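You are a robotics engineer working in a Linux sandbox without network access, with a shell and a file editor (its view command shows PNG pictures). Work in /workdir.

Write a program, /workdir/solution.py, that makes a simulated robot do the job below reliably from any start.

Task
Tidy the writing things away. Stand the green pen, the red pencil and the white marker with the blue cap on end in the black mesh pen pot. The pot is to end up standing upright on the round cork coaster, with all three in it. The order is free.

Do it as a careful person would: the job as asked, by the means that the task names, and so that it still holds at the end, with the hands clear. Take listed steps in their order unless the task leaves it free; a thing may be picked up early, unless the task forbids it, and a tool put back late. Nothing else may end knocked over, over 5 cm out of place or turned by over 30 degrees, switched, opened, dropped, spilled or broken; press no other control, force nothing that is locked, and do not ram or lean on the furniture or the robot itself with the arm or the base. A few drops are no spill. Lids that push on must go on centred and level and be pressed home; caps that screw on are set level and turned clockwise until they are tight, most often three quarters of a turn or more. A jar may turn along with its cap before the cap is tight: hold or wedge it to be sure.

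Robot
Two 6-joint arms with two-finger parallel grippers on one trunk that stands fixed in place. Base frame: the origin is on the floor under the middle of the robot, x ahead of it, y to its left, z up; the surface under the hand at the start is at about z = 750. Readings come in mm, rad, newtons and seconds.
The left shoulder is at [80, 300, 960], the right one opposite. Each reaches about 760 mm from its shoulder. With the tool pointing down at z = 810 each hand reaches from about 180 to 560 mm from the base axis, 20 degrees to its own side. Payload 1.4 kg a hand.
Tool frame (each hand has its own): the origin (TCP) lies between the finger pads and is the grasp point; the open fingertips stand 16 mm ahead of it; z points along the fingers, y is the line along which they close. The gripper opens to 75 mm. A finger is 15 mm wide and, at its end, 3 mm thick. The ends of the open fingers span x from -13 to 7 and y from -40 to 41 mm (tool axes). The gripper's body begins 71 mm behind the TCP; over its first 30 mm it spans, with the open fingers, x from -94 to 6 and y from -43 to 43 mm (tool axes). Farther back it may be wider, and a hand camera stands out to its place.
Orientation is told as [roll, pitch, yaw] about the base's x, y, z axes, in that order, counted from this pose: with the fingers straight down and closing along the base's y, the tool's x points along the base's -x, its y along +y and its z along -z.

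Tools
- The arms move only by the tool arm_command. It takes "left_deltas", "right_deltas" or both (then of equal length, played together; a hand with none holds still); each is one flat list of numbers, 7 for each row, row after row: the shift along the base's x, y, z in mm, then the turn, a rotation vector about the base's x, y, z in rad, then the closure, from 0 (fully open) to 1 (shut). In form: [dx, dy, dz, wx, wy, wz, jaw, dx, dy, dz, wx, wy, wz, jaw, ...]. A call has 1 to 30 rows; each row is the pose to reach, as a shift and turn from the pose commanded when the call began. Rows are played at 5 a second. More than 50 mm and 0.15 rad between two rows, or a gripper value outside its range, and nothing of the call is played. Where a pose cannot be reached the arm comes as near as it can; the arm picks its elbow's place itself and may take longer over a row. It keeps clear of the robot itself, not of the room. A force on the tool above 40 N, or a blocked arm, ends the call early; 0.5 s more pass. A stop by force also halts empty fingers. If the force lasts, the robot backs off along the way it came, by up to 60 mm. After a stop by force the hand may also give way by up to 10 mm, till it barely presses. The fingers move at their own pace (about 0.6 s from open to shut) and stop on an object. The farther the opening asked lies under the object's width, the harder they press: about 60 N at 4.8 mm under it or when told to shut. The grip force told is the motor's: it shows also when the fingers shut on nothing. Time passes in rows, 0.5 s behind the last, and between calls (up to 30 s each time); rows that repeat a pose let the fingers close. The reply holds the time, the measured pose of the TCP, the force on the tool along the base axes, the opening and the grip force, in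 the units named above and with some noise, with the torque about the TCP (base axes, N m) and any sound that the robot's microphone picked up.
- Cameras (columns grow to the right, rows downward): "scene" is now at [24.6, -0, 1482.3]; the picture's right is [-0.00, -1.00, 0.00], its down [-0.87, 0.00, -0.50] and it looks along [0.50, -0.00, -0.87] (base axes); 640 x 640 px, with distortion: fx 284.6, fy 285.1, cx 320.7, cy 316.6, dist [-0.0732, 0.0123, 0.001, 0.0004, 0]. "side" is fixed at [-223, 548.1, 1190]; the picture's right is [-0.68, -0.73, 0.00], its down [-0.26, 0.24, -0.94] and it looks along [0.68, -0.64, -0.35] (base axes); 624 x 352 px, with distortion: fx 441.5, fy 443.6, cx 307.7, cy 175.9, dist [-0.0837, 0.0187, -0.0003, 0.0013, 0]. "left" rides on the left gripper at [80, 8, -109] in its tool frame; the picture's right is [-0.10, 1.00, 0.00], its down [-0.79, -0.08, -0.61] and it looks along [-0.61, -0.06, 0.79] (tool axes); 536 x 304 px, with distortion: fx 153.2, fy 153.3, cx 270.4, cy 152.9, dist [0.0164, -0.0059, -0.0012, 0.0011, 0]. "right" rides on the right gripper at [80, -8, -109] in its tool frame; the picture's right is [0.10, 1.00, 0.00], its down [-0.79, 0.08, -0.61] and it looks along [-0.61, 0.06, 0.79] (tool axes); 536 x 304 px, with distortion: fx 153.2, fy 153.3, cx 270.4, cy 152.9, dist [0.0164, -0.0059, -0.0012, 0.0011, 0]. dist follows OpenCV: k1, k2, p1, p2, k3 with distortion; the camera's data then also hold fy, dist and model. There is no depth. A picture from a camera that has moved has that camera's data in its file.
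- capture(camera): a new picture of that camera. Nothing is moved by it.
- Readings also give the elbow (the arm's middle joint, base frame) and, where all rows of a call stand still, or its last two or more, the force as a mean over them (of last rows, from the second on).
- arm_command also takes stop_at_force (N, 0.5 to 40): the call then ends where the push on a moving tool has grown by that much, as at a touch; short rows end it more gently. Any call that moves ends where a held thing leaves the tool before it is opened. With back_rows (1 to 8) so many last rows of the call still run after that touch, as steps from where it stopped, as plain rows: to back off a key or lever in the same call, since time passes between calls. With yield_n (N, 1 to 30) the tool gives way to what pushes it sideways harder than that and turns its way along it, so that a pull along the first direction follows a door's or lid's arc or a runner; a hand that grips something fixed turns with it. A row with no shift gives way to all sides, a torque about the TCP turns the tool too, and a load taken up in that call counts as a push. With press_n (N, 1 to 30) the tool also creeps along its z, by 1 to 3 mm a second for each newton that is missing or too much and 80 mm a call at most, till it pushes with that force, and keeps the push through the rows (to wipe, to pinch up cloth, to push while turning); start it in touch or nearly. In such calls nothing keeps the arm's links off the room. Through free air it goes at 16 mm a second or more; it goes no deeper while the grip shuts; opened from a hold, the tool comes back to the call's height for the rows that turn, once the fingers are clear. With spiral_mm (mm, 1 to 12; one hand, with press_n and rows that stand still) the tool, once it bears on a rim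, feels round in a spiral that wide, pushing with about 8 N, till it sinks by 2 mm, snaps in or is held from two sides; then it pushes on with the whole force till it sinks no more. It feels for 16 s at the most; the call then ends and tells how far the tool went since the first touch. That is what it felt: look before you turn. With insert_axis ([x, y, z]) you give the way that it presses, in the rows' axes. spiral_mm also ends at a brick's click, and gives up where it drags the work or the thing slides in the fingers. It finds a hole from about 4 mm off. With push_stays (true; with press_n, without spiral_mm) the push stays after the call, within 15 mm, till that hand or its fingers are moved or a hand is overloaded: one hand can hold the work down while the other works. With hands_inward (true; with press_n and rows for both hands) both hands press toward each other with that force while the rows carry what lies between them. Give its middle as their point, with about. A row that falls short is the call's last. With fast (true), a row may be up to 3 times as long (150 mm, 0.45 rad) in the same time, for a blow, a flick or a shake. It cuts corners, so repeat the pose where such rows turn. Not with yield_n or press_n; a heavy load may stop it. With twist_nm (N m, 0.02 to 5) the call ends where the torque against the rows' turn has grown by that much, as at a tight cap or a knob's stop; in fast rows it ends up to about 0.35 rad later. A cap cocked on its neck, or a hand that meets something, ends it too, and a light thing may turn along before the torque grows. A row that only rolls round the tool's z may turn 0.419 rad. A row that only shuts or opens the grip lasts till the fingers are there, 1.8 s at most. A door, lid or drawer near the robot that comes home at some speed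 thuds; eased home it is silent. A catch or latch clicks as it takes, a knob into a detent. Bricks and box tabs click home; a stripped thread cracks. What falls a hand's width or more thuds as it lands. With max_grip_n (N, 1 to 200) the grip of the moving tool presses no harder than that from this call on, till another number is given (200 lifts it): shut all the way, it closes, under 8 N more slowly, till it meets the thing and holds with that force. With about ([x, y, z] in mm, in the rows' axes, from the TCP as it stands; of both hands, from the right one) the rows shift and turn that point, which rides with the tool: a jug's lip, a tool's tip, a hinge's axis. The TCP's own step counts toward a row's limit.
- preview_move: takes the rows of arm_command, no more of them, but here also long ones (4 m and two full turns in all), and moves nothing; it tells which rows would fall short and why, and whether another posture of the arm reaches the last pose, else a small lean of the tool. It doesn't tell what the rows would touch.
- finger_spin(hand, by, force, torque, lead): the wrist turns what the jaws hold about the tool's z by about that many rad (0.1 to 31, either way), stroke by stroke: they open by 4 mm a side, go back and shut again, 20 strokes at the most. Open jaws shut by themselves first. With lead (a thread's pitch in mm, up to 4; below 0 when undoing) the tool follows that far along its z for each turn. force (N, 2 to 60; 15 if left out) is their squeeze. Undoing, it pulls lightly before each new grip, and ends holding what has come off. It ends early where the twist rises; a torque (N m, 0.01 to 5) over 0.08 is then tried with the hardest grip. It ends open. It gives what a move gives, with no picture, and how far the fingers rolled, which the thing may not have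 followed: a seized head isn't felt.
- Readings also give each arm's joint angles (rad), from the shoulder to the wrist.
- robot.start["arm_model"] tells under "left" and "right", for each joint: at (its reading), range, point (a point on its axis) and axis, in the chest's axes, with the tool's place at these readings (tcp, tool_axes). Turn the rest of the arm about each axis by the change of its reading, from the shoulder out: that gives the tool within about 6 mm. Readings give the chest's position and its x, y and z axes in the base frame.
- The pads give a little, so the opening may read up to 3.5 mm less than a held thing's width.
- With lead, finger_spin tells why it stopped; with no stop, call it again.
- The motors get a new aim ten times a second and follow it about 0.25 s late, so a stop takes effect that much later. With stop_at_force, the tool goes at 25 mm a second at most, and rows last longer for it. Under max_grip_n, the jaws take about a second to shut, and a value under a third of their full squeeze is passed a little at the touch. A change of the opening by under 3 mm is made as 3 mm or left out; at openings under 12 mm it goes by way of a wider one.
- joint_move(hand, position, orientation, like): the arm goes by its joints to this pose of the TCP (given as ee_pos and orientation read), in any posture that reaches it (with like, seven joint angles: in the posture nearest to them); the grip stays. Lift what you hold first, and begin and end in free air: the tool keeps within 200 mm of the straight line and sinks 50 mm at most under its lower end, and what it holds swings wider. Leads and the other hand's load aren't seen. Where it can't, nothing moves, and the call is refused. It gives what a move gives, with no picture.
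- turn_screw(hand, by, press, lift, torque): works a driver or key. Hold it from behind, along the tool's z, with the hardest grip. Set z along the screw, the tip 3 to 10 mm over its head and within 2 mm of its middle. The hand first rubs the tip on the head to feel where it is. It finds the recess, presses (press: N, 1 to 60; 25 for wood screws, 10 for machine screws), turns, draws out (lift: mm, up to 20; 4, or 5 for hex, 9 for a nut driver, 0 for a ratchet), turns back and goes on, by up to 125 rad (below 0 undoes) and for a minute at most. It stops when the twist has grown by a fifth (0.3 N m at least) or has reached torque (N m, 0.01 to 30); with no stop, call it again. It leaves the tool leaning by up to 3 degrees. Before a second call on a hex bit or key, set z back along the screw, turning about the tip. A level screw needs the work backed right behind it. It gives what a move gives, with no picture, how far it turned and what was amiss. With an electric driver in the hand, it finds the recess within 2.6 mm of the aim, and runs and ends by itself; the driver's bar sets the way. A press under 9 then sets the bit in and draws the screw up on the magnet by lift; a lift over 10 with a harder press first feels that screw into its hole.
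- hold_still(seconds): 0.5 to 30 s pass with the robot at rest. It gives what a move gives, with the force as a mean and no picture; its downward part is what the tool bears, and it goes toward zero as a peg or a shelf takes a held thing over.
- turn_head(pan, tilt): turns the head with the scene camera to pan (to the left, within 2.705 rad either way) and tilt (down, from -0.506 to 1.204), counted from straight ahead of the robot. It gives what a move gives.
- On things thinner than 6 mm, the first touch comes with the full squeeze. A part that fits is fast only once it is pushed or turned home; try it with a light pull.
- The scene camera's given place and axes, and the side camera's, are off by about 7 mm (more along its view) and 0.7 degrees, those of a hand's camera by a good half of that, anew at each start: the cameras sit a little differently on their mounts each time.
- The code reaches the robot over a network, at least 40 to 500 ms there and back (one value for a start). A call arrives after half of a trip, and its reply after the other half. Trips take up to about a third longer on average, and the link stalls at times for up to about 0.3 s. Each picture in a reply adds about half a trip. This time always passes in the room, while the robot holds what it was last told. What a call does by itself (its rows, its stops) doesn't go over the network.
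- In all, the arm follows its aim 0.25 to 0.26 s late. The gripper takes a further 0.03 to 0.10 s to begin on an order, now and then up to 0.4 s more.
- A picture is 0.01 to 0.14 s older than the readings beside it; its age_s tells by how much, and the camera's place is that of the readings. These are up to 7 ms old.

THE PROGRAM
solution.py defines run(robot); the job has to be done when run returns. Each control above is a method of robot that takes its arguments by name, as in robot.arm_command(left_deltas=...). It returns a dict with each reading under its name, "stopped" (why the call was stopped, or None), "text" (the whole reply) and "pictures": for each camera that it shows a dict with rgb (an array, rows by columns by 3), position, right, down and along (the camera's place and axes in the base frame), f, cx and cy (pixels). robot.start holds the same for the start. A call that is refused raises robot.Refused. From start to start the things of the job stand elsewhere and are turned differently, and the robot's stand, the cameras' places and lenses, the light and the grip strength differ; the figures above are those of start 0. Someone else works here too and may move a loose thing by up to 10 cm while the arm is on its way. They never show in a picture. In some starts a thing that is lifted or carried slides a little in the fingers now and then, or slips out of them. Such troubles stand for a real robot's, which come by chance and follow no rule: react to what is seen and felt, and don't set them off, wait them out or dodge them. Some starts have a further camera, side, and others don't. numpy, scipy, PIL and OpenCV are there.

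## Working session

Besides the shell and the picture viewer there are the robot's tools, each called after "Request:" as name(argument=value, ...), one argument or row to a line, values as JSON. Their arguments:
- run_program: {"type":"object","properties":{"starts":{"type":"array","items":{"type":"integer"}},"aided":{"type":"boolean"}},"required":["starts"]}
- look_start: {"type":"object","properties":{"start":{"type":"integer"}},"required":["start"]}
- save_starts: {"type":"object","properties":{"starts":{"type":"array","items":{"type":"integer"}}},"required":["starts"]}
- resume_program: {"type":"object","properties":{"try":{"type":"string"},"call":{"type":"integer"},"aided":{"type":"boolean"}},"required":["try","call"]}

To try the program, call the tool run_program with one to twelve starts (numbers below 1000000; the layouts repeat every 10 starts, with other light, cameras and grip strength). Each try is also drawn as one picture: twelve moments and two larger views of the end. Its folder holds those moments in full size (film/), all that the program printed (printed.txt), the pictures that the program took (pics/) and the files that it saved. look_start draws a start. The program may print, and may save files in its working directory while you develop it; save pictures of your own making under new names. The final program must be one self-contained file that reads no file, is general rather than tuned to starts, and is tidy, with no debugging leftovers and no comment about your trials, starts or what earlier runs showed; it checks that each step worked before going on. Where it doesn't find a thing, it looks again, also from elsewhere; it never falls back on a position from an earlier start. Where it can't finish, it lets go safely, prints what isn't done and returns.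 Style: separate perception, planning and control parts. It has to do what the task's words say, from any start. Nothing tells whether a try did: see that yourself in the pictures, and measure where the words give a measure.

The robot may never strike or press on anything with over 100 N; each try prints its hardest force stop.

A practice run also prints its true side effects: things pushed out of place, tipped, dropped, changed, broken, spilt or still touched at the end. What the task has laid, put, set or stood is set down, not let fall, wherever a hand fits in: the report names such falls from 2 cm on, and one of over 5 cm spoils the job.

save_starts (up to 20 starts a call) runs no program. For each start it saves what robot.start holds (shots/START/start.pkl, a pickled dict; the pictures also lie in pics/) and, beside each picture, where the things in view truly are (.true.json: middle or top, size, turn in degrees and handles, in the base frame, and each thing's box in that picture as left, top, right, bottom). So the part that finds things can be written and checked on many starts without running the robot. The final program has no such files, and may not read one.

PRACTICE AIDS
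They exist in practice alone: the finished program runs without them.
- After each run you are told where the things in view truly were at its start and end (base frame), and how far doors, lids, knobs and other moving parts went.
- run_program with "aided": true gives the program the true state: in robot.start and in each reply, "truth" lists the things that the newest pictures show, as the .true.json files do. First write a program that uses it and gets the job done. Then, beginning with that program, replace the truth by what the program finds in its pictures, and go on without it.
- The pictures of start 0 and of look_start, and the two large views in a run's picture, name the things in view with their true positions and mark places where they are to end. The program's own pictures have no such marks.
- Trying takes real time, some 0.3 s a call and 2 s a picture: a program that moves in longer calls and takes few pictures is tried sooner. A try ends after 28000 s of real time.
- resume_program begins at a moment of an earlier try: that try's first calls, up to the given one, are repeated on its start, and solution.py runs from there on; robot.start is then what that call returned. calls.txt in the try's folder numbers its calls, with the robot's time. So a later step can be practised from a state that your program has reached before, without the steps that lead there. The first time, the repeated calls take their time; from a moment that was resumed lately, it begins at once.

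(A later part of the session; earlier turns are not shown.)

```bash
cd /workdir && cat src/b_view.py src/e_calib.py src/a_model.py dev/rec.py
```

```text
# ======================================================================
# Perception: pictures
# ======================================================================

WOOD_HUE = np.array([0.0, 0.31, -0.56], np.float32)


def level_grid(low, high, step, z):
    """Points of a level raster; columns run along the base's x, rows along its y."""
    x, y = np.meshgrid(np.arange(low[0], high[0], step), np.arange(low[1], high[1], step))
    return np.stack([x, y, np.full_like(x, z)], -1)


def sample(image, pixels):
    """Bilinear samples of an image at any array of pixels; zero outside."""
    flat = np.asarray(pixels, np.float32).reshape(-1, 2)
    padded = np.zeros((-(-len(flat) // 2048) * 2048, 2), np.float32)
    padded[:len(flat)] = flat
    out = cv2.remap(image, padded.reshape(-1, 2048, 2), None, cv2.INTER_LINEAR)
    return out.reshape((-1,) + image.shape[2:])[:len(flat)].reshape(np.shape(pixels)[:-1] + image.shape[2:])


def blur(image, sigma):
    return cv2.GaussianBlur(np.asarray(image, np.float32), (0, 0), sigma)


def masked_blur(image, mask, sigma):
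    return blur(image * mask, sigma) / np.maximum(blur(mask, sigma), 1e-3)


def log_colour(rgb):
    """Brightness, red against green, and blue against red and green, as logarithms."""
    r, g, b = np.moveaxis(np.log(np.asarray(rgb, np.float32) + 8), -1, 0)
    return np.stack([0.35 * r + 0.5 * g + 0.15 * b, r - g, b - 0.5 * (r + g)], -1)


class View:
    """A picture with its lens and the camera's pose (axes: right, down, along)."""

    def __init__(self, picture):
        self.rgb = np.asarray(picture["rgb"])[..., :3].astype(np.float32)
        axes = np.column_stack([picture["right"], picture["down"], picture["along"]])
        self.pose = Pose(np.array(picture["position"], float), Rotation.from_matrix(axes).as_matrix())
        self.focal = np.array([picture["f"], picture.get("fy", picture["f"])], float)
        self.centre = np.array([picture["cx"], picture["cy"]], float)
        self.dist = np.array(picture.get("dist", np.zeros(5)), float)
        self.size = np.array(self.rgb.shape[1::-1])
        self.widest = 1.3 * np.max(norm(self.plane_points(self.size * [[0, 0], [1, 0], [0, 1], [1, 1]]))) ** 2
        self.free_depth = np.full(self.rgb.shape[:2], 5000.0, np.float32)

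    def distort(self, xy):
        k1, k2, p1, p2, k3 = self.dist[:5]
        x, y = xy[..., 0], xy[..., 1]
        r2 = x * x + y * y
        radial = 1 + r2 * (k1 + r2 * (k2 + r2 * k3))
        return np.stack([x * radial + 2 * p1 * x * y + p2 * (r2 + 2 * x * x),
                         y * radial + p1 * (r2 + 2 * y * y) + 2 * p2 * x * y], -1)

    def plane_points(self, pixels):
        wanted = (np.asarray(pixels, float) - self.centre) / self.focal
        xy = wanted.copy()
        for _ in range(12):
            xy += wanted - self.distort(xy)
        return xy

    def depth(self, points):
        return (points - self.pose.p) @ self.pose.R[:, 2]

    def pixel_size(self, points):
        """Millimetres that a pixel spans at these points."""
        return np.maximum(self.depth(points), 1) / self.focal[0]

    def project(self, points, pose=None):
        """Pixels of base-frame points; far outside the picture for points out of view."""
        pose = pose or self.pose
        local = (np.asarray(points, float) - pose.p) @ pose.R
        depth = local[..., 2:]
        xy = local[..., :2] / np.maximum(depth, 1e-3)
        seen = (depth > 1) & (xy[..., :1] ** 2 + xy[..., 1:] ** 2 < self.widest)
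        return np.where(seen, self.distort(np.where(seen, xy, 0)) * self.focal + self.centre, -1e4)

    def onto_level(self, pixels, z):
        """Where the rays of these pixels meet the level z; far away for rays that do not."""
        xy = self.plane_points(pixels)
        rays = np.concatenate([xy, np.ones_like(xy[..., :1])], -1) @ self.pose.R.T
        return self.pose.p + rays * (z - self.pose.p[2]) / np.minimum(rays[..., 2:], -1e-3)

    def hide_behind(self, parts, grow):
        """Notes that convex parts of the robot, given as points, cover what lies behind them."""
        for points in parts:
            pixels = self.project(points)
            seen = pixels[:, 0] > -1e3
            if seen.sum() >= 3:
                depth = max(float(np.percentile(self.depth(points[seen]), 60)), 30.0)
                hull = cv2.convexHull(np.rint(pixels[seen]).astype(np.int32))
                cover = np.full_like(self.free_depth, 5000.0)
                cv2.fillConvexPoly(cover, hull, depth)
                cv2.polylines(cover, [hull], True, depth, 1 + 2 * int(min(grow * self.focal[0] / depth, 12)))
                np.minimum(self.free_depth, cover, out=self.free_depth)

    def sees(self, points, pixels=None):
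        pixels = self.project(points) if pixels is None else pixels
        return sample(self.free_depth, pixels) > np.maximum(self.depth(points), 1)

    def uncovered(self, pixels):
        """Whether these pixels lie in the picture and show no part of the robot."""
        return sample(self.free_depth, pixels) > 4990

    @cached_property
    def colour(self):
        """Log colour with the wood's brightness at zero and the colour cast taken out."""
        colour = log_colour(self.rgb)
        desk = sample(colour, self.project(level_grid((330, -450), (620, 450), 4.0, DESK_Z))).reshape(-1, 3)
        for flat in (desk, colour[::2, ::2].reshape(-1, 3)):
            warm = (flat[:, 0] > 3.8) & (flat[:, 1] > 0.15) & (flat[:, 1] < 0.7) & (flat[:, 2] < -0.35)
            if warm.sum() > 600:
                warm &= flat[:, 0] > np.percentile(flat[warm, 0], 80) - 0.35
                return colour - (np.median(flat[warm], axis=0) - WOOD_HUE) * np.float32([1, 0.8, 0.5])
        return colour - np.float32([np.log(140), 0, 0])

    @cached_property
    def marks(self):
        """For each colour of the things, how much each pixel looks like it (0 to 1)."""
        light, red, blue = np.moveaxis(blur(self.colour, 0.5), -1, 0)
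        magenta, bright = blue + 1.5 * red, ramp(light, -2.0, -1.5)
        grey = ramp(np.hypot(red, 0.6 * blue), 0.3, 0.16)
        marks = {"red": ramp(red + 0.5 * blue, 0.13, 0.4) * ramp(red, 0.28, 0.42) * bright,
                 "pink": ramp(magenta, 0.02, 0.2) * ramp(light, -0.15, 0.05) * ramp(red, 0.12, 0.25),
                 "green": ramp(-magenta, 0.35, 0.85) * ramp(-red, -0.1, 0.15) * bright,
                 "blue": ramp(blue + 0.5 * red, 0.1, 0.35) * ramp(magenta, -0.12, 0.05) * ramp(red, 0.1, -0.05) * bright,
                 "white": grey * ramp(light, -0.75, -0.25),
                 "dark": ramp(light, -0.3, -0.75) * ramp(np.hypot(red, 0.6 * blue), 0.55, 0.35)}
        marks["reddish"] = np.minimum(marks["red"] + marks["pink"], 1)
        marks["reddish or glare"] = np.minimum(marks["reddish"] + marks["white"], 1)
        return marks

    @cached_property
    def shade(self):
        """How much darker and greyer than the wood each pixel is."""
        light, red, blue = np.moveaxis(blur(self.colour, 0.6), -1, 0)
        return np.clip(-light + ramp(light, 0.1, -0.3) * np.minimum(0.7 * (blue - WOOD_HUE[2]), 0.4), -0.2, 1.4)

    @cached_property
    def wood(self):
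        off = blur(self.colour, 1.0) - WOOD_HUE
        wood = (off[..., 0] > -0.6) & (np.abs(off[..., 1] - 0.02) < 0.2) & (np.abs(off[..., 2] + 0.02) < 0.33)
        return cv2.erode(wood.astype(np.float32), np.ones((3, 3)), borderValue=0)


# ======================================================================
# Perception: where the hands and the head camera really are
# ======================================================================

class HandModel:
    """Learns from fixes how a hand's true pose differs from the one its motors read.

    The difference is a Gaussian process over the posture: steady joint offsets, offsets
    that wander with the posture, and a little play.
    """

    STEADY = np.array([0.012, 0.015, 0.02, 0.03, 0.03, 0.04])
    WANDER = np.array([0.003, 0.005, 0.006, 0.008, 0.008, 0.008])
    SPAN = np.array([1.0, 0.6, 0.6, 0.8, 0.8, 1.5])
    SHIFT = np.repeat([2.0, 0.004], 3)
    PLAY = np.repeat([0.7, 0.003], 3)

    def __init__(self, kinematics, given_mount):
        self.kin, self.given_mount = kinematics, given_mount
        self.mount_shifts, self.postures, self.fixes = [], [], []

    @property
    def mount(self):
        return self.given_mount.shifted(np.median(self.mount_shifts, axis=0) if self.mount_shifts else 0)

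    def learn(self, posture, fix):
        self.postures.append(posture)
        self.fixes.append(fix)

    def covariance(self, first, second):
        first, second = np.array(first), np.array(second)
        near = np.exp(-0.5 * norm((first[:, None] - second) / self.SPAN) ** 2)[..., None]
        spread = self.STEADY ** 2 + near * self.WANDER ** 2
        a, b = (self.kin.jacobian(q, self.given_mount.p) for q in (first, second))
        joints = np.einsum("nik,nmk,mjk->nimj", a, spread, b) + np.diag(self.SHIFT ** 2)[:, None]
        return joints.reshape(6 * len(first), 6 * len(second))

    def evidence(self):
        """The camera's errors seen so far, and their covariance."""
        mount = self.mount
        errors = [(self.kin.pose(q) @ mount).step_to(fix.pose) for q, fix in zip(self.postures, self.fixes)]
        play = np.diag(np.tile(self.PLAY ** 2, len(errors)))
        return np.concatenate(errors), self.covariance(self.postures, self.postures) + play

    def camera(self, posture):
        """The camera's true pose at these readings."""
        read = self.kin.pose(posture) @ self.mount
        if not self.fixes:
            return read
        errors, covariance = self.evidence()
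        return read.nudged(self.covariance([posture], self.postures) @ np.linalg.solve(covariance, errors))

    def tool(self, posture):
        return self.camera(posture) @ self.mount.inverse()


def head_correction(models, head_pose, so_far):
    """The step of the head camera that best squares its picture with the hands' pictures and readings."""
    spread = head_pose.R @ np.diag([4.0, 4.0, 8.0]) ** 2 @ head_pose.R.T
    normal = np.linalg.inv(np.block([[spread, np.zeros((3, 3))], [np.zeros((3, 3)), 0.008 ** 2 * np.eye(3)]]))
    pull = -normal @ so_far
    for model in models:
        if model.fixes:
            errors, covariance = model.evidence()
            follows = np.concatenate([fix.follows for fix in model.fixes])
            weighed = np.linalg.solve(covariance, follows).T
            normal += weighed @ follows + sum(fix.stiffness for fix in model.fixes)
            pull += sum(fix.pull for fix in model.fixes) - weighed @ errors
    step = np.linalg.solve(normal, pull)
    for model in models:
        model.fixes = [replace(fix, pose=fix.pose.nudged(fix.follows @ step), pull=fix.pull - fix.stiffness @ step)
                       for fix in model.fixes]
    return step


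# ======================================================================
# The robot's shape and kinematics
# ======================================================================

def axis_turns(axis, angles):
    """Rotation matrices about the base's x (0), y (1) or z (2)."""
    angles = np.asarray(angles, float)
    i, j = (axis + 1) % 3, (axis + 2) % 3
    out = np.zeros(angles.shape + (3, 3))
    out[..., axis, axis] = 1
    out[..., i, i] = out[..., j, j] = np.cos(angles)
    out[..., j, i] = np.sin(angles)
    out[..., i, j] = -np.sin(angles)
    return out


BODY = (((-94, 7, -45, 45, -60), (-94, 7, -45, 45, -88)), ((-72, -16, -28, 28, -88), (-72, -16, -28, 28, -195)))
CAMERA = (((73, 102, -20, 20, -102), (73, 102, -20, 20, -132)), ((-16, 75, -12, 12, -114), (-16, 75, -12, 12, -124)))
FINGERTIP = np.array([[-6.0, 0, 16], [5.5, 0, 16]])
OPEN = 75.0


def finger(width):
    """The finger on the +y side as prisms between two rectangles, each (x0, x1, y0, y1, z)."""
    y = width / 2
    tip, waist, root = (-6, 5.5, y, y + 2.6, 16), (-38, 7, y, y + 9, -20), (-94, 7, y, y + 25, -60)
    return (tip, waist), (waist, root)


def prism_points(prism, spacing):
    faces = [np.array([[x0, y0, z], [x1, y0, z], [x1, y1, z], [x0, y1, z]], float) for x0, x1, y0, y1, z in prism]
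    edges = [(face[k], face[k - 1]) for face in faces for k in range(4)] + list(zip(*faces))
    points = np.concatenate([np.linspace(a, b, int(norm(b - a) / spacing) + 2) for a, b in edges])
    return np.unique(points.round(3), axis=0)


@lru_cache(None)
def hand_parts(width, spacing=12, camera=True):
    """The hand's convex parts, as points along their edges in the tool frame."""
    fingers = [prism_points(prism, spacing) * [1, side, 1] for prism in finger(width) for side in (1, -1)]
    return fingers + [prism_points(prism, spacing) for prism in BODY + CAMERA * camera]


@lru_cache(None)
def hand_corners(width):
    return np.unique(np.concatenate(hand_parts(width, 1000)), axis=0)


def hand_distance(points, width):
    """How far points of the tool frame lie from the hand's surface; below zero inside it."""
    x, y, z = points[..., 0], np.abs(points[..., 1]), points[..., 2]
    nearest = np.inf
    for front, back in np.array(finger(width) + BODY + CAMERA, np.float32):
        slope = (back - front)[:4] / (front[4] - back[4])
        behind = np.clip(front[4] - z, 0, front[4] - back[4])
        low_x, high_x, low_y, high_y = ((front[k] + slope[k] * behind - value) / np.hypot(1, slope[k])
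                                        for k, value in enumerate((x, x, y, y)))
        out = np.maximum(low_x, -high_x), np.maximum(low_y, -high_y), np.maximum(z - front[4], back[4] - z)
        outside = np.sqrt(sum(np.maximum(part, 0) ** 2 for part in out))
        nearest = np.minimum(nearest, outside + np.minimum(np.maximum.reduce(out), 0))
    return nearest


def hand_spheres(width):
    """A coarse cover of the hand."""
    y = width / 2
    half = np.array([[-2, y + 2, 6, 12], [-14, y + 4, -14, 22], [-20, y + 10, -45, 28], [-65, y + 10, -50, 28],
                     [-20, 22, -75, 33], [-68, 22, -75, 33]])
    return np.concatenate([half, half * [1, -1, 1, 1], [[87, 0, -117, 28], [45, 0, -119, 18]]])


class Kinematics:
    """Closed-form kinematics of one arm.  All methods take stacks of postures or poses.

    A posture is: swing, shoulder, elbow, wrist pitch, wrist yaw, roll; all zero with
    the upper arm upright and the forearm and the tool pointing ahead.
    """

    JOINTS = [0, 1, 3, 4, 5, 6]
    ZERO = np.array([0, 0, np.pi / 2, 0, np.pi / 2, 0])
    AXES = [2, 1, 1, 1, 2, 0]
    TOOL_AHEAD = np.array([[0.0, 0, 1], [0, 1, 0], [-1, 0, 0]])
    RESERVE = np.array([0.1, 0.1, 0.12, 0.16, 0.25, 0.1])
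    LINK_RADIUS = 42.0

    def __init__(self, model, chest):
        chain = Pose(np.array(chest, float), np.eye(3))
        points, signs = [], []
        for joint, zero, about in zip(self.JOINTS, self.ZERO, self.AXES):
            axis, point = unit(model["axis"][joint]), np.array(model["point"][joint], float)
            points.append(chain.apply(point))
            signs.append(np.sign((chain.R @ axis)[about]))
            spin = turn(axis * (zero - model["at"][joint]))
            chain = chain @ Pose(point - spin @ point, spin)
        self.signs = np.array(signs)
        limits = np.sort((np.array(model["range"])[self.JOINTS].T - self.ZERO) * self.signs, axis=0)
        self.limits = limits + [self.RESERVE, -self.RESERVE]
        self.base = at_height(points[0], points[1][2])
        self.offset = points[1][0] - points[0][0]
        self.upper = points[2][2] - points[1][2]
        self.fore = (points[3] - points[2]) * [1, 0, 1]
        self.wrist = points[4][0] - points[3][0]
        self.tcp = (chain.apply(model["tcp"]) - points[3] - [self.wrist, 0, 0]) * [1, 0, 1] @ self.TOOL_AHEAD

    def posture(self, readings):
        return (np.array(readings, float)[self.JOINTS] - self.ZERO) * self.signs

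    def links(self, q):
        """Places of shoulder, elbow, wrist pitch, wrist yaw and TCP, and the six links' axes."""
        q = np.asarray(q, float)
        frames = [axis_turns(2, q[..., 0])]
        for k in range(1, 6):
            frames.append(frames[-1] @ axis_turns(self.AXES[k], q[..., k]))
        frames[5] = frames[5] @ self.TOOL_AHEAD
        shoulder = self.base + self.offset * frames[0][..., 0]
        elbow = shoulder + self.upper * frames[1][..., 2]
        pitch = elbow + frames[2] @ self.fore
        yaw = pitch + self.wrist * frames[3][..., 0]
        return [shoulder, elbow, pitch, yaw, yaw + frames[5] @ self.tcp], frames

    def pose(self, q):
        places, frames = self.links(q)
        return Pose(places[4], frames[5])

    def bones(self, q):
        """The middle lines of upper arm, elbow, forearm, wrist, wrist motor and gripper motor."""
        (shoulder, elbow, pitch, yaw, _), frames = self.links(q)
        knuckle = elbow + frames[2] @ [50.0, 0, self.fore[2]]
        lines = [(shoulder, elbow), (elbow, knuckle), (knuckle, pitch), (pitch, yaw),
                 (yaw, yaw + 42 * frames[3][..., 2]), (yaw, yaw + 70 * frames[5][..., 2])]
        return np.stack([np.stack(line, -2) for line in lines], -3)

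    def balls(self, q):
        """Middles of balls of LINK_RADIUS that make up the arm."""
        bones = self.bones(q)
        return np.concatenate([np.linspace(bones[..., k, 0, :], bones[..., k, 1, :], count + 1, axis=-2)[..., 1:, :]
                               for k, count in enumerate((6, 2, 5, 2, 1, 2))], -2)

    def spheres(self, q, width):
        """Arm and hand in one posture as spheres."""
        return np.concatenate([spheres(self.balls(q), self.LINK_RADIUS), carried(self.pose(q), hand_spheres(width))])

    def jacobian(self, q, point):
        """How a point that rides with the tool shifts, and the tool turns, with each joint."""
        places, frames = self.links(q)
        axes = np.stack([frame[..., k] for frame, k in zip(frames, (2, 1, 1, 1, 2, 2))], -2)
        pivots = np.stack([np.broadcast_to(self.base, places[0].shape), *places[:4], places[3]], -2)
        arms = (places[4] + frames[5] @ point)[..., None, :] - pivots
        return np.swapaxes(np.concatenate([np.cross(axes, arms), axes], -1), -1, -2)

    def solve(self, pose):
        """Postures for TCP poses, and how far (rad) each is from a limit; below zero if out of reach."""
        centre = pose.p - pose.R @ self.tcp - self.base
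        swing = bearing(centre)
        local = axis_turns(2, -swing) @ pose.R @ self.TOOL_AHEAD.T
        pitch = wrapped(np.arctan2(-local[..., 2, 0], local[..., 0, 0]) - np.pi / 2) + np.pi / 2
        yaw = np.arcsin(np.clip(local[..., 1, 0], -1, 1))
        roll = np.arctan2(-local[..., 1, 2], local[..., 1, 1])
        out = norm(centre[..., :2]) - self.offset - self.wrist * np.cos(pitch)
        up = centre[..., 2] + self.wrist * np.sin(pitch)
        fore = norm(self.fore)
        cosine = (out ** 2 + up ** 2 - self.upper ** 2 - fore ** 2) / (2 * self.upper * fore)
        bend = np.arccos(np.clip(cosine, -1, 1))
        shoulder = np.arctan2(out, up) - np.arctan2(fore * np.sin(bend), self.upper + fore * np.cos(bend))
        elbow = bend - np.arctan2(self.fore[0], self.fore[2])
        q = np.stack([swing, shoulder, elbow, pitch - shoulder - elbow, yaw, roll], -1)
        margin = np.minimum(q - self.limits[0], self.limits[1] - q).min(-1)
        return q, np.minimum(margin, 1.5 * (0.93 - cosine))
import pickle, time, traceback, sys, copy
_run = run
EV = []
class Recorder:
    def __init__(s, robot):
        s.robot, s.start, s.Refused, s.log, s.clock = robot, robot.start, robot.Refused, [("start", {}, robot.start)], 0
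    def __getattr__(s, name):
        def call(**k):
            try:
                r = getattr(s.robot, name)(**k)
            except s.Refused as e:
                s.log.append((name, k, str(e))); raise
            s.log.append((name, k, dict(r))); s.clock = r.get("clock", s.clock)
            return r
        return call
def plain(x):
    if isinstance(x, View):
        return ("View", x.call, x.camera, x.pose.p, x.pose.R, cv2.imencode(".png", x.free_depth.astype(np.uint16))[1])
    if isinstance(x, Kind): return ("Kind", x.name)
    if isinstance(x, Arm): return ("Arm", x.hand, plain(x.pose), x.width, plain(x.held))
    if hasattr(x, "__dataclass_fields__"): return ("Data", type(x).__name__, {k: plain(getattr(x, k)) for k in x.__dataclass_fields__})
    if isinstance(x, (list, tuple)): return [plain(v) for v in x]
    if isinstance(x, dict): return ("Dict", [(plain(k), plain(v)) for k, v in x.items()])
    if isinstance(x, np.ndarray): return x if x.size < 4000 else x[::len(x) // 500]
    if isinstance(x, (int, float, str, bool, np.number, np.bool_)) or x is None: return x
    return None
def noted(f, n, say=False):
    def g(*a, **k):
        at, t0 = len(REC.log), time.process_time()
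        if say:
            print(f"[{at} t={REC.clock:.0f}] {n}", *[getattr(x, "hand", "") + " " + getattr(getattr(getattr(x, "held", None), "kind", None), "name", "") for x in a[1:2]])
        e = dict(name=n, at=at, args=plain(a), kw=plain(k), scene=plain(JOB[0].scene) if JOB else None); EV.append(e)
        r = f(*a, **k)
        e.update(result=plain(r), end=len(REC.log), after=plain(a[:1]) if isinstance(a[0], Arm) else None, cpu=time.process_time() - t0)
        return r
    return g
JOB = []
for n in ["pot_rod", "shift_rod", "carry_pot", "lay"]:
    setattr(Job, n, noted(getattr(Job, n), n, True))
for c, ns in ((Arm, ["slide", "touch_down", "grip", "open", "follow"]), (Eyes, ["hand", "head"]), (DeskMap, ["locate"]), (Space, ["route"])):
    for n in ns: setattr(c, n, noted(getattr(c, n), n))
for n in [n for n in list(globals()) if n.startswith(("find_", "plan_")) or n in ("read_scene", "head_correction")]:
    globals()[n] = noted(globals()[n], n)
_picture, _init = Eyes.picture, Job.__init__
def picture(self, camera):
    v = _picture(self, camera); v.call, v.camera = len(REC.log) - 1, camera
    return v
def init(self, robot):
    _init(self, robot); JOB[:] = [self]
Eyes.picture, Job.__init__ = picture, init
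def run(robot):
    global REC
    REC = Recorder(robot)
    try:
        _run(REC)
    except Exception:
        traceback.print_exc(limit=-4, file=sys.stdout)
    finally:
        print("calls", len(REC.log), "clock", REC.clock, "cpu", round(time.process_time()))
        if not getattr(robot, "__dict__", {}).get("offline"):
            pickle.dump(REC.log, open("log.pkl", "wb"))
        models = {h: (a.model.postures, plain(a.model.fixes), a.model.mount_shifts) for h, a in JOB[0].arms.items()}
        pickle.dump((EV, models, JOB[0].eyes.head_step), open("events.pkl", "wb"))
```

Request:
run_program(
  starts=[4,6,7,8,9,10],
  aided=true,
)

```text
start 4: the program ran to its end; ended at 365 s after 175 calls; force stops 0; side effects: none; picture: runs/007_start4/film.png
truly, at the start (base frame, mm): pencil middle [445.0, -219.0, 754.0], turned -100.0 degrees; pen pot middle [396.0, -29.0, 799.0], turned 74.0 degrees; pen middle [525.0, 224.0, 755.0], turned 11.0 degrees; marker pen middle [520.0, 56.0, 759.0], turned 52.0 degrees; coaster middle [539.0, -157.0, 753.0], turned 8.0 degrees; microfibre cloth middle [483.0, -432.0, 751.0], its own corners [[385.0, -348.0, 751.0], [398.0, -525.0, 751.0], [575.0, -513.0, 751.0], [562.0, -337.0, 751.0]], 100% lying open; foam windscreen middle [760.0, 325.0, 1011.0], turned -88.0 degrees; down arrow key middle [769.0, 298.0, 776.0], slid to -0.0 (shut 0.0, open 3.0); back arrow key middle [769.0, 317.0, 776.0], slid to -0.0 (shut 0.0, open 3.0); forward arrow key middle [769.0, 279.0, 776.0], slid to -0.0 (shut 0.0, open 3.0); fn key middle [769.0, 346.0, 776.0], slid to -0.0 (shut 0.0, open 3.0); menu key middle [769.0, 370.0, 776.0], slid to -0.0 (shut 0.0, open 3.0); microphone middle [787.0, 329.0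, 953.0], turned to -0.0 degrees (shut 0.0, open -45.0); second alt key middle [769.0, 394.0, 776.0], slid to -0.0 (shut 0.0, open 3.0); up arrow key middle [788.0, 298.0, 778.0], slid to -0.0 (shut 0.0, open 3.0); second shift key middle [788.0, 337.0, 778.0], slid to -0.0 (shut 0.0, open 3.0)
truly, at the end (base frame, mm): pencil middle [527.0, -140.0, 833.0], turned 111.0 degrees; pen pot middle [544.0, -151.0, 805.0], turned 99.0 degrees; pen middle [558.0, -154.0, 820.0], turned 103.0 degrees; marker pen middle [543.0, -156.0, 821.0], turned -78.0 degrees; coaster middle [540.0, -157.0, 753.0], turned 8.0 degrees; microfibre cloth middle [483.0, -432.0, 751.0], its own corners [[385.0, -348.0, 751.0], [398.0, -525.0, 751.0], [575.0, -513.0, 751.0], [562.0, -337.0, 751.0]], 100% lying open
truly, parts that move: down arrow key slides from 0 (shut) to 3 (open) mm: -0 at the start, -0 to -0 on the way, -0 at the end; back arrow key slides from 0 (shut) to 3 (open) mm: -0 at the start, -0 to -0 on the way, -0 at the end; forward arrow key slides from 0 (shut) to 3 (open) mm: -0 at the start, -0 to -0 on the way, -0 at the end; fn key slides from 0 (shut) to 3 (open) mm: -0 at the start, -0 to -0 on the way, -0 at the end; menu key slides from 0 (shut) to 3 (open) mm: -0 at the start, -0 to -0 on the way, -0 at the end; microphone turns from 0 (shut) to -45 (open) degrees: -0 at the start, -0 to -0 on the way, -0 at the end; second alt key slides from 0 (shut) to 3 (open) mm: -0 at the start, -0 to -0 on the way, -0 at the end; up arrow key slides from 0 (shut) to 3 (open) mm: -0 at the start, -0 to -0 on the way, -0 at the end
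[12 t=12] pot_rod left marker
[40 t=78] pot_rod left pen
[69 t=142] pot_rod right pencil
[97 t=213] carry_pot right 
[138 t=292] carry_pot right 
Done: all three stand in the pot, and the pot on the coaster.
calls 176 clock 362.4 cpu 84

start 6: the program ran to its end; ended at 377 s after 166 calls; force stops 0; side effects: none; picture: runs/007_start6/film.png
truly, at the start (base frame, mm): pencil middle [422.0, -128.0, 754.0], turned 54.0 degrees; pen pot middle [421.0, 54.0, 799.0], turned 165.0 degrees; pen middle [438.0, 150.0, 755.0], turned -10.0 degrees; marker pen middle [572.0, 325.0, 759.0], turned -20.0 degrees; coaster middle [575.0, -150.0, 753.0], turned 39.0 degrees; microfibre cloth middle [483.0, -432.0, 751.0], its own corners [[385.0, -348.0, 751.0], [398.0, -525.0, 751.0], [575.0, -513.0, 751.0], [562.0, -337.0, 751.0]], 100% lying open; foam windscreen middle [760.0, 325.0, 1011.0], turned -88.0 degrees; down arrow key middle [769.0, 298.0, 776.0], slid to -0.0 (shut 0.0, open 3.0); back arrow key middle [769.0, 317.0, 776.0], slid to -0.0 (shut 0.0, open 3.0); forward arrow key middle [769.0, 279.0, 776.0], slid to -0.0 (shut 0.0, open 3.0); fn key middle [769.0, 346.0, 776.0], slid to -0.0 (shut 0.0, open 3.0); menu key middle [769.0, 370.0, 776.0], slid to -0.0 (shut 0.0, open 3.0); microphone middle [787.0, 329.0, 953.0], turned to -0.0 degrees (shut 0.0, open -45.0); second alt key middle [769.0, 394.0, 776.0], slid to -0.0 (shut 0.0, open 3.0); second shift key middle [788.0, 337.0, 778.0], slid to -0.0 (shut 0.0, open 3.0); space key middle [768.0, 465.0, 777.0], slid to -0.0 (shut 0.0, open 3.0)
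truly, at the end (base frame, mm): pencil middle [574.0, -127.0, 834.0], turned 45.0 degrees; pen pot middle [572.0, -148.0, 805.0], turned -179.0 degrees; pen middle [573.0, -141.0, 819.0], turned -135.0 degrees; marker pen middle [573.0, -158.0, 823.0], turned 42.0 degrees; coaster middle [575.0, -150.0, 753.0], turned 39.0 degrees; microfibre cloth middle [483.0, -432.0, 751.0], its own corners [[385.0, -348.0, 751.0], [398.0, -525.0, 751.0], [575.0, -513.0, 751.0], [562.0, -337.0, 751.0]], 100% lying open
truly, parts that move: down arrow key slides from 0 (shut) to 3 (open) mm: -0 at the start, -0 to -0 on the way, -0 at the end; back arrow key slides from 0 (shut) to 3 (open) mm: -0 at the start, -0 to -0 on the way, -0 at the end; forward arrow key slides from 0 (shut) to 3 (open) mm: -0 at the start, -0 to -0 on the way, -0 at the end; fn key slides from 0 (shut) to 3 (open) mm: -0 at the start, -0 to -0 on the way, -0 at the end; menu key slides from 0 (shut) to 3 (open) mm: -0 at the start, -0 to -0 on the way, -0 at the end; microphone turns from 0 (shut) to -45 (open) degrees: -0 at the start, -0 to -0 on the way, -0 at the end; second alt key slides from 0 (shut) to 3 (open) mm: -0 at the start, -0 to -0 on the way, -0 at the end; second shift key slides from 0 (shut) to 3 (open) mm: -0 at the start, -0 to -0 on the way, -0 at the end
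[10 t=9] pot_rod left marker
[39 t=79] pot_rod left pen
Trying again: the left arm was stopped: stopped in row 11 (left hand): the held thing left the tool; the commanded pose is now the measured one
[59 t=126] pot_rod right pen
[92 t=211] pot_rod right pencil
[122 t=282] carry_pot right 
Done: all three stand in the pot, and the pot on the coaster.
calls 167 clock 373.9 cpu 78

start 7: the program ran to its end; ended at 365 s after 158 calls; force stops 0; side effects: none; picture: runs/007_start7/film.png
truly, at the start (base frame, mm): pencil middle [344.0, -162.0, 754.0], turned 105.0 degrees; pen pot middle [302.0, 82.0, 799.0], turned -92.0 degrees; pen middle [306.0, 224.0, 755.0], turned -108.0 degrees; marker pen middle [424.0, 330.0, 759.0], turned 31.0 degrees; coaster middle [464.0, -116.0, 753.0], turned -31.0 degrees; microfibre cloth middle [383.0, -382.0, 751.0], its own corners [[285.0, -298.0, 751.0], [298.0, -475.0, 751.0], [475.0, -463.0, 751.0], [462.0, -287.0, 751.0]], 100% lying open; forward arrow key middle [669.0, 329.0, 776.0], slid to -0.0 (shut 0.0, open 3.0); down arrow key middle [669.0, 348.0, 776.0], slid to -0.0 (shut 0.0, open 3.0); foam windscreen middle [660.0, 375.0, 1011.0], turned -88.0 degrees; back arrow key middle [669.0, 367.0, 776.0], slid to -0.0 (shut 0.0, open 3.0); microphone middle [687.0, 379.0, 953.0], turned to -0.0 degrees (shut 0.0, open -45.0); fn key middle [669.0, 396.0, 776.0], slid to -0.0 (shut 0.0, open 3.0); up arrow key middle [688.0, 348.0, 778.0], slid to -0.0 (shut 0.0, open 3.0); menu key middle [669.0, 420.0, 776.0], slid to -0.0 (shut 0.0, open 3.0); second shift key middle [688.0, 387.0, 778.0], slid to -0.0 (shut 0.0, open 3.0); second alt key middle [669.0, 444.0, 776.0], slid to -0.0 (shut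 0.0, open 3.0)
truly, at the end (base frame, mm): pencil middle [473.0, -93.0, 834.0], turned 101.0 degrees; pen pot middle [462.0, -111.0, 805.0], turned -115.0 degrees; pen middle [449.0, -111.0, 820.0], turned 69.0 degrees; marker pen middle [461.0, -118.0, 821.0], turned 68.0 degrees; coaster middle [464.0, -116.0, 753.0], turned -31.0 degrees; microfibre cloth middle [383.0, -382.0, 751.0], its own corners [[285.0, -298.0, 751.0], [298.0, -475.0, 751.0], [475.0, -463.0, 751.0], [462.0, -287.0, 751.0]], 100% lying open; foam windscreen middle [660.0, 375.0, 1011.0], turned -88.0 degrees; microphone middle [687.0, 379.0, 953.0], turned to -0.0 degrees (shut 0.0, open -45.0); forward arrow key middle [669.0, 329.0, 776.0], slid to -0.0 (shut 0.0, open 3.0); down arrow key middle [669.0, 348.0, 776.0], slid to -0.0 (shut 0.0, open 3.0); back arrow key middle [669.0, 367.0, 776.0], slid to -0.0 (shut 0.0, open 3.0); fn key middle [669.0, 396.0, 776.0], slid to -0.0 (shut 0.0, open 3.0); menu key middle [669.0, 420.0, 776.0], slid to -0.0 (shut 0.0, open 3.0)
truly, parts that move: forward arrow key slides from 0 (shut) to 3 (open) mm: -0 at the start, -0 to -0 on the way, -0 at the end; down arrow key slides from 0 (shut) to 3 (open) mm: -0 at the start, -0 to -0 on the way, -0 at the end; back arrow key slides from 0 (shut) to 3 (open) mm: -0 at the start, -0 to -0 on the way, -0 at the end; microphone turns from 0 (shut) to -45 (open) degrees: -0 at the start, -0 to -0 on the way, -0 at the end; fn key slides from 0 (shut) to 3 (open) mm: -0 at the start, -0 to -0 on the way, -0 at the end; up arrow key slides from 0 (shut) to 3 (open) mm: -0 at the start, -0 to -0 on the way, -0 at the end; menu key slides from 0 (shut) to 3 (open) mm: -0 at the start, -0 to -0 on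 the way, -0 at the end; second shift key slides from 0 (shut) to 3 (open) mm: -0 at the start, -0 to -0 on the way, -0 at the end
[10 t=9] pot_rod left marker
[36 t=73] pot_rod left pen
[63 t=144] pot_rod right pencil
[89 t=213] carry_pot right 
[126 t=295] carry_pot right 
Done: all three stand in the pot, and the pot on the coaster.
calls 159 clock 362.6 cpu 85

start 8: the program ran to its end; ended at 251 s after 132 calls; force stops 0; side effects: none; picture: runs/007_start8/film.png
truly, at the start (base frame, mm): pencil middle [350.0, -97.0, 754.0], turned -44.0 degrees; pen pot middle [321.0, 65.0, 799.0], turned 18.0 degrees; pen middle [269.0, 218.0, 755.0], turned 98.0 degrees; marker pen middle [420.0, 222.0, 759.0], turned -51.0 degrees; coaster middle [474.0, 48.0, 753.0], turned -102.0 degrees; microfibre cloth middle [383.0, -382.0, 751.0], its own corners [[285.0, -298.0, 751.0], [298.0, -475.0, 751.0], [475.0, -463.0, 751.0], [462.0, -287.0, 751.0]], 100% lying open; forward arrow key middle [669.0, 329.0, 776.0], slid to -0.0 (shut 0.0, open 3.0); down arrow key middle [669.0, 348.0, 776.0], slid to -0.0 (shut 0.0, open 3.0); back arrow key middle [669.0, 367.0, 776.0], slid to -0.0 (shut 0.0, open 3.0); foam windscreen middle [660.0, 375.0, 1011.0], turned -88.0 degrees; microphone middle [687.0, 379.0, 953.0], turned to -0.0 degrees (shut 0.0, open -45.0); fn key middle [669.0, 396.0, 776.0], slid to -0.0 (shut 0.0, open 3.0); up arrow key middle [688.0, 348.0, 778.0], slid to -0.0 (shut 0.0, open 3.0); menu key middle [669.0, 420.0, 776.0], slid to -0.0 (shut 0.0, open 3.0); second shift key middle [688.0, 387.0, 778.0], slid to -0.0 (shut 0.0, open 3.0); second alt key middle [669.0, 444.0, 776.0], slid to -0.0 (shut 0.0, open 3.0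)
truly, at the end (base frame, mm): pencil middle [493.0, 56.0, 834.0], turned 49.0 degrees; pen pot middle [473.0, 52.0, 805.0], turned 32.0 degrees; pen middle [465.0, 41.0, 821.0], turned -60.0 degrees; marker pen middle [478.0, 63.0, 823.0], turned -116.0 degrees; coaster middle [474.0, 48.0, 753.0], turned -103.0 degrees; microfibre cloth middle [383.0, -382.0, 751.0], its own corners [[285.0, -298.0, 751.0], [298.0, -475.0, 751.0], [475.0, -463.0, 751.0], [462.0, -287.0, 751.0]], 100% lying open; foam windscreen middle [660.0, 375.0, 1011.0], turned -88.0 degrees; microphone middle [687.0, 379.0, 953.0], turned to -0.0 degrees (shut 0.0, open -45.0); forward arrow key middle [669.0, 329.0, 776.0], slid to -0.0 (shut 0.0, open 3.0); down arrow key middle [669.0, 348.0, 776.0], slid to -0.0 (shut 0.0, open 3.0); back arrow key middle [669.0, 367.0, 776.0], slid to -0.0 (shut 0.0, open 3.0); fn key middle [669.0, 396.0, 776.0], slid to -0.0 (shut 0.0, open 3.0)
truly, parts that move: forward arrow key slides from 0 (shut) to 3 (open) mm: -0 at the start, -0 to -0 on the way, -0 at the end; down arrow key slides from 0 (shut) to 3 (open) mm: -0 at the start, -0 to -0 on the way, -0 at the end; back arrow key slides from 0 (shut) to 3 (open) mm: -0 at the start, -0 to -0 on the way, -0 at the end; microphone turns from 0 (shut) to -45 (open) degrees: -0 at the start, -0 to -0 on the way, -0 at the end; fn key slides from 0 (shut) to 3 (open) mm: -0 at the start, -0 to -0 on the way, -0 at the end; up arrow key slides from 0 (shut) to 3 (open) mm: -0 at the start, -0 to -0 on the way, -0 at the end; menu key slides from 0 (shut) to 3 (open) mm: -0 at the start, -0 to -0 on the way, -0 at the end; second shift key slides from 0 (shut) to 3 (open) mm: -0 at the start, -0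 to -0 on the way, -0 at the end
[10 t=7] pot_rod left marker
[38 t=68] pot_rod left pen
[66 t=130] pot_rod right pencil
[97 t=191] carry_pot right 
Done: all three stand in the pot, and the pot on the coaster.
calls 133 clock 250.1 cpu 67

start 9: the program ran to its end; ended at 315 s after 136 calls; force stops 0; side effects: none; picture: runs/007_start9/film.png
truly, at the start (base frame, mm): pencil middle [417.0, -224.0, 754.0], turned 170.0 degrees; pen pot middle [519.0, 48.0, 799.0], turned 6.0 degrees; pen middle [389.0, 300.0, 755.0], turned 69.0 degrees; marker pen middle [564.0, 284.0, 759.0], turned 117.0 degrees; coaster middle [556.0, -93.0, 753.0], turned 163.0 degrees; microfibre cloth middle [483.0, -432.0, 751.0], its own corners [[385.0, -348.0, 751.0], [398.0, -525.0, 751.0], [575.0, -513.0, 751.0], [562.0, -337.0, 751.0]], 100% lying open; foam windscreen middle [760.0, 325.0, 1011.0], turned -88.0 degrees; down arrow key middle [769.0, 298.0, 776.0], slid to -0.0 (shut 0.0, open 3.0); back arrow key middle [769.0, 317.0, 776.0], slid to -0.0 (shut 0.0, open 3.0); forward arrow key middle [769.0, 279.0, 776.0], slid to -0.0 (shut 0.0, open 3.0); fn key middle [769.0, 346.0, 776.0], slid to -0.0 (shut 0.0, open 3.0); menu key middle [769.0, 370.0, 776.0], slid to -0.0 (shut 0.0, open 3.0); microphone middle [787.0, 329.0, 953.0], turned to -0.0 degrees (shut 0.0, open -45.0); second alt key middle [769.0, 394.0, 776.0], slid to -0.0 (shut 0.0, open 3.0); up arrow key middle [788.0, 298.0, 778.0], slid to -0.0 (shut 0.0, open 3.0); second shift key middle [788.0, 337.0, 778.0], slid to -0.0 (shut 0.0, open 3.0)
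truly, at the end (base frame, mm): pencil middle [553.0, -70.0, 833.0], turned -129.0 degrees; pen pot middle [555.0, -91.0, 805.0], turned 24.0 degrees; pen middle [559.0, -106.0, 823.0], turned 150.0 degrees; marker pen middle [562.0, -90.0, 822.0], turned -34.0 degrees; coaster middle [557.0, -93.0, 753.0], turned 163.0 degrees; microfibre cloth middle [483.0, -432.0, 751.0], its own corners [[385.0, -348.0, 751.0], [398.0, -525.0, 751.0], [575.0, -513.0, 751.0], [562.0, -337.0, 751.0]], 100% lying open
truly, parts that move: down arrow key slides from 0 (shut) to 3 (open) mm: -0 at the start, -0 to -0 on the way, -0 at the end; back arrow key slides from 0 (shut) to 3 (open) mm: -0 at the start, -0 to -0 on the way, -0 at the end; forward arrow key slides from 0 (shut) to 3 (open) mm: -0 at the start, -0 to -0 on the way, -0 at the end; fn key slides from 0 (shut) to 3 (open) mm: -0 at the start, -0 to -0 on the way, -0 at the end; menu key slides from 0 (shut) to 3 (open) mm: -0 at the start, -0 to -0 on the way, -0 at the end; microphone turns from 0 (shut) to -45 (open) degrees: -0 at the start, -0 to -0 on the way, -0 at the end; second alt key slides from 0 (shut) to 3 (open) mm: -0 at the start, -0 to -0 on the way, -0 at the end; up arrow key slides from 0 (shut) to 3 (open) mm: -0 at the start, -0 to -0 on the way, -0 at the end
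[10 t=10] pot_rod left marker
[38 t=83] pot_rod left pen
[66 t=154] pot_rod right pencil
[92 t=224] carry_pot right 
Done: all three stand in the pot, and the pot on the coaster.
calls 137 clock 312.7 cpu 67

start 10: the program ran to its end; ended at 352 s after 165 calls; force stops 0; side effects: none; picture: runs/007_start10/film.png
truly, at the start (base frame, mm): pencil middle [371.0, -96.0, 754.0], turned -65.0 degrees; pen pot middle [546.0, 120.0, 799.0], turned 89.0 degrees; pen middle [341.0, 214.0, 755.0], turned -96.0 degrees; marker pen middle [426.0, 228.0, 759.0], turned 119.0 degrees; coaster middle [507.0, -149.0, 753.0], turned 166.0 degrees; microfibre cloth middle [433.0, -382.0, 751.0], its own corners [[335.0, -298.0, 751.0], [348.0, -475.0, 751.0], [525.0, -463.0, 751.0], [512.0, -287.0, 751.0]], 100% lying open; forward arrow key middle [719.0, 329.0, 776.0], slid to -0.0 (shut 0.0, open 3.0); down arrow key middle [719.0, 348.0, 776.0], slid to -0.0 (shut 0.0, open 3.0); foam windscreen middle [710.0, 375.0, 1011.0], turned -88.0 degrees; back arrow key middle [719.0, 367.0, 776.0], slid to -0.0 (shut 0.0, open 3.0); fn key middle [719.0, 396.0, 776.0], slid to -0.0 (shut 0.0, open 3.0); microphone middle [737.0, 379.0, 953.0], turned to -0.0 degrees (shut 0.0, open -45.0); menu key middle [719.0, 420.0, 776.0], slid to -0.0 (shut 0.0, open 3.0); up arrow key middle [738.0, 348.0, 778.0], slid to -0.0 (shut 0.0, open 3.0); second shift key middle [738.0, 387.0, 778.0], slid to -0.0 (shut 0.0, open 3.0); second alt key middle [719.0, 444.0, 776.0], slid to -0.0 (shut 0.0, open 3.0)
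truly, at the end (base frame, mm): pencil middle [492.0, -137.0, 833.0], turned -171.0 degrees; pen pot middle [510.0, -147.0, 805.0], turned 91.0 degrees; pen middle [499.0, -161.0, 820.0], turned 123.0 degrees; marker pen middle [512.0, -156.0, 822.0], turned 123.0 degrees; coaster middle [507.0, -149.0, 753.0], turned 166.0 degrees; microfibre cloth middle [433.0, -382.0, 751.0], its own corners [[335.0, -298.0, 751.0], [348.0, -475.0, 751.0], [525.0, -463.0, 751.0], [512.0, -287.0, 751.0]], 100% lying open; foam windscreen middle [710.0, 375.0, 1011.0], turned -88.0 degrees
truly, parts that move: forward arrow key slides from 0 (shut) to 3 (open) mm: -0 at the start, -0 to -0 on the way, -0 at the end; down arrow key slides from 0 (shut) to 3 (open) mm: -0 at the start, -0 to -0 on the way, -0 at the end; back arrow key slides from 0 (shut) to 3 (open) mm: -0 at the start, -0 to -0 on the way, -0 at the end; fn key slides from 0 (shut) to 3 (open) mm: -0 at the start, -0 to -0 on the way, -0 at the end; microphone turns from 0 (shut) to -45 (open) degrees: -0 at the start, -0 to -0 on the way, -0 at the end; menu key slides from 0 (shut) to 3 (open) mm: -0 at the start, -0 to -0 on the way, -0 at the end; up arrow key slides from 0 (shut) to 3 (open) mm: -0 at the start, -0 to -0 on the way, -0 at the end; second shift key slides from 0 (shut) to 3 (open) mm: -0 at the start, -0 to -0 on the way, -0 at the end
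[12 t=11] pot_rod left marker
Trying again: the marker is not where it was
[27 t=53] pot_rod left marker
[60 t=122] pot_rod left pen
[91 t=195] pot_rod right pencil
[124 t=287] carry_pot left 
Done: all three stand in the pot, and the pot on the coaster.
calls 166 clock 350.4 cpu 85
```

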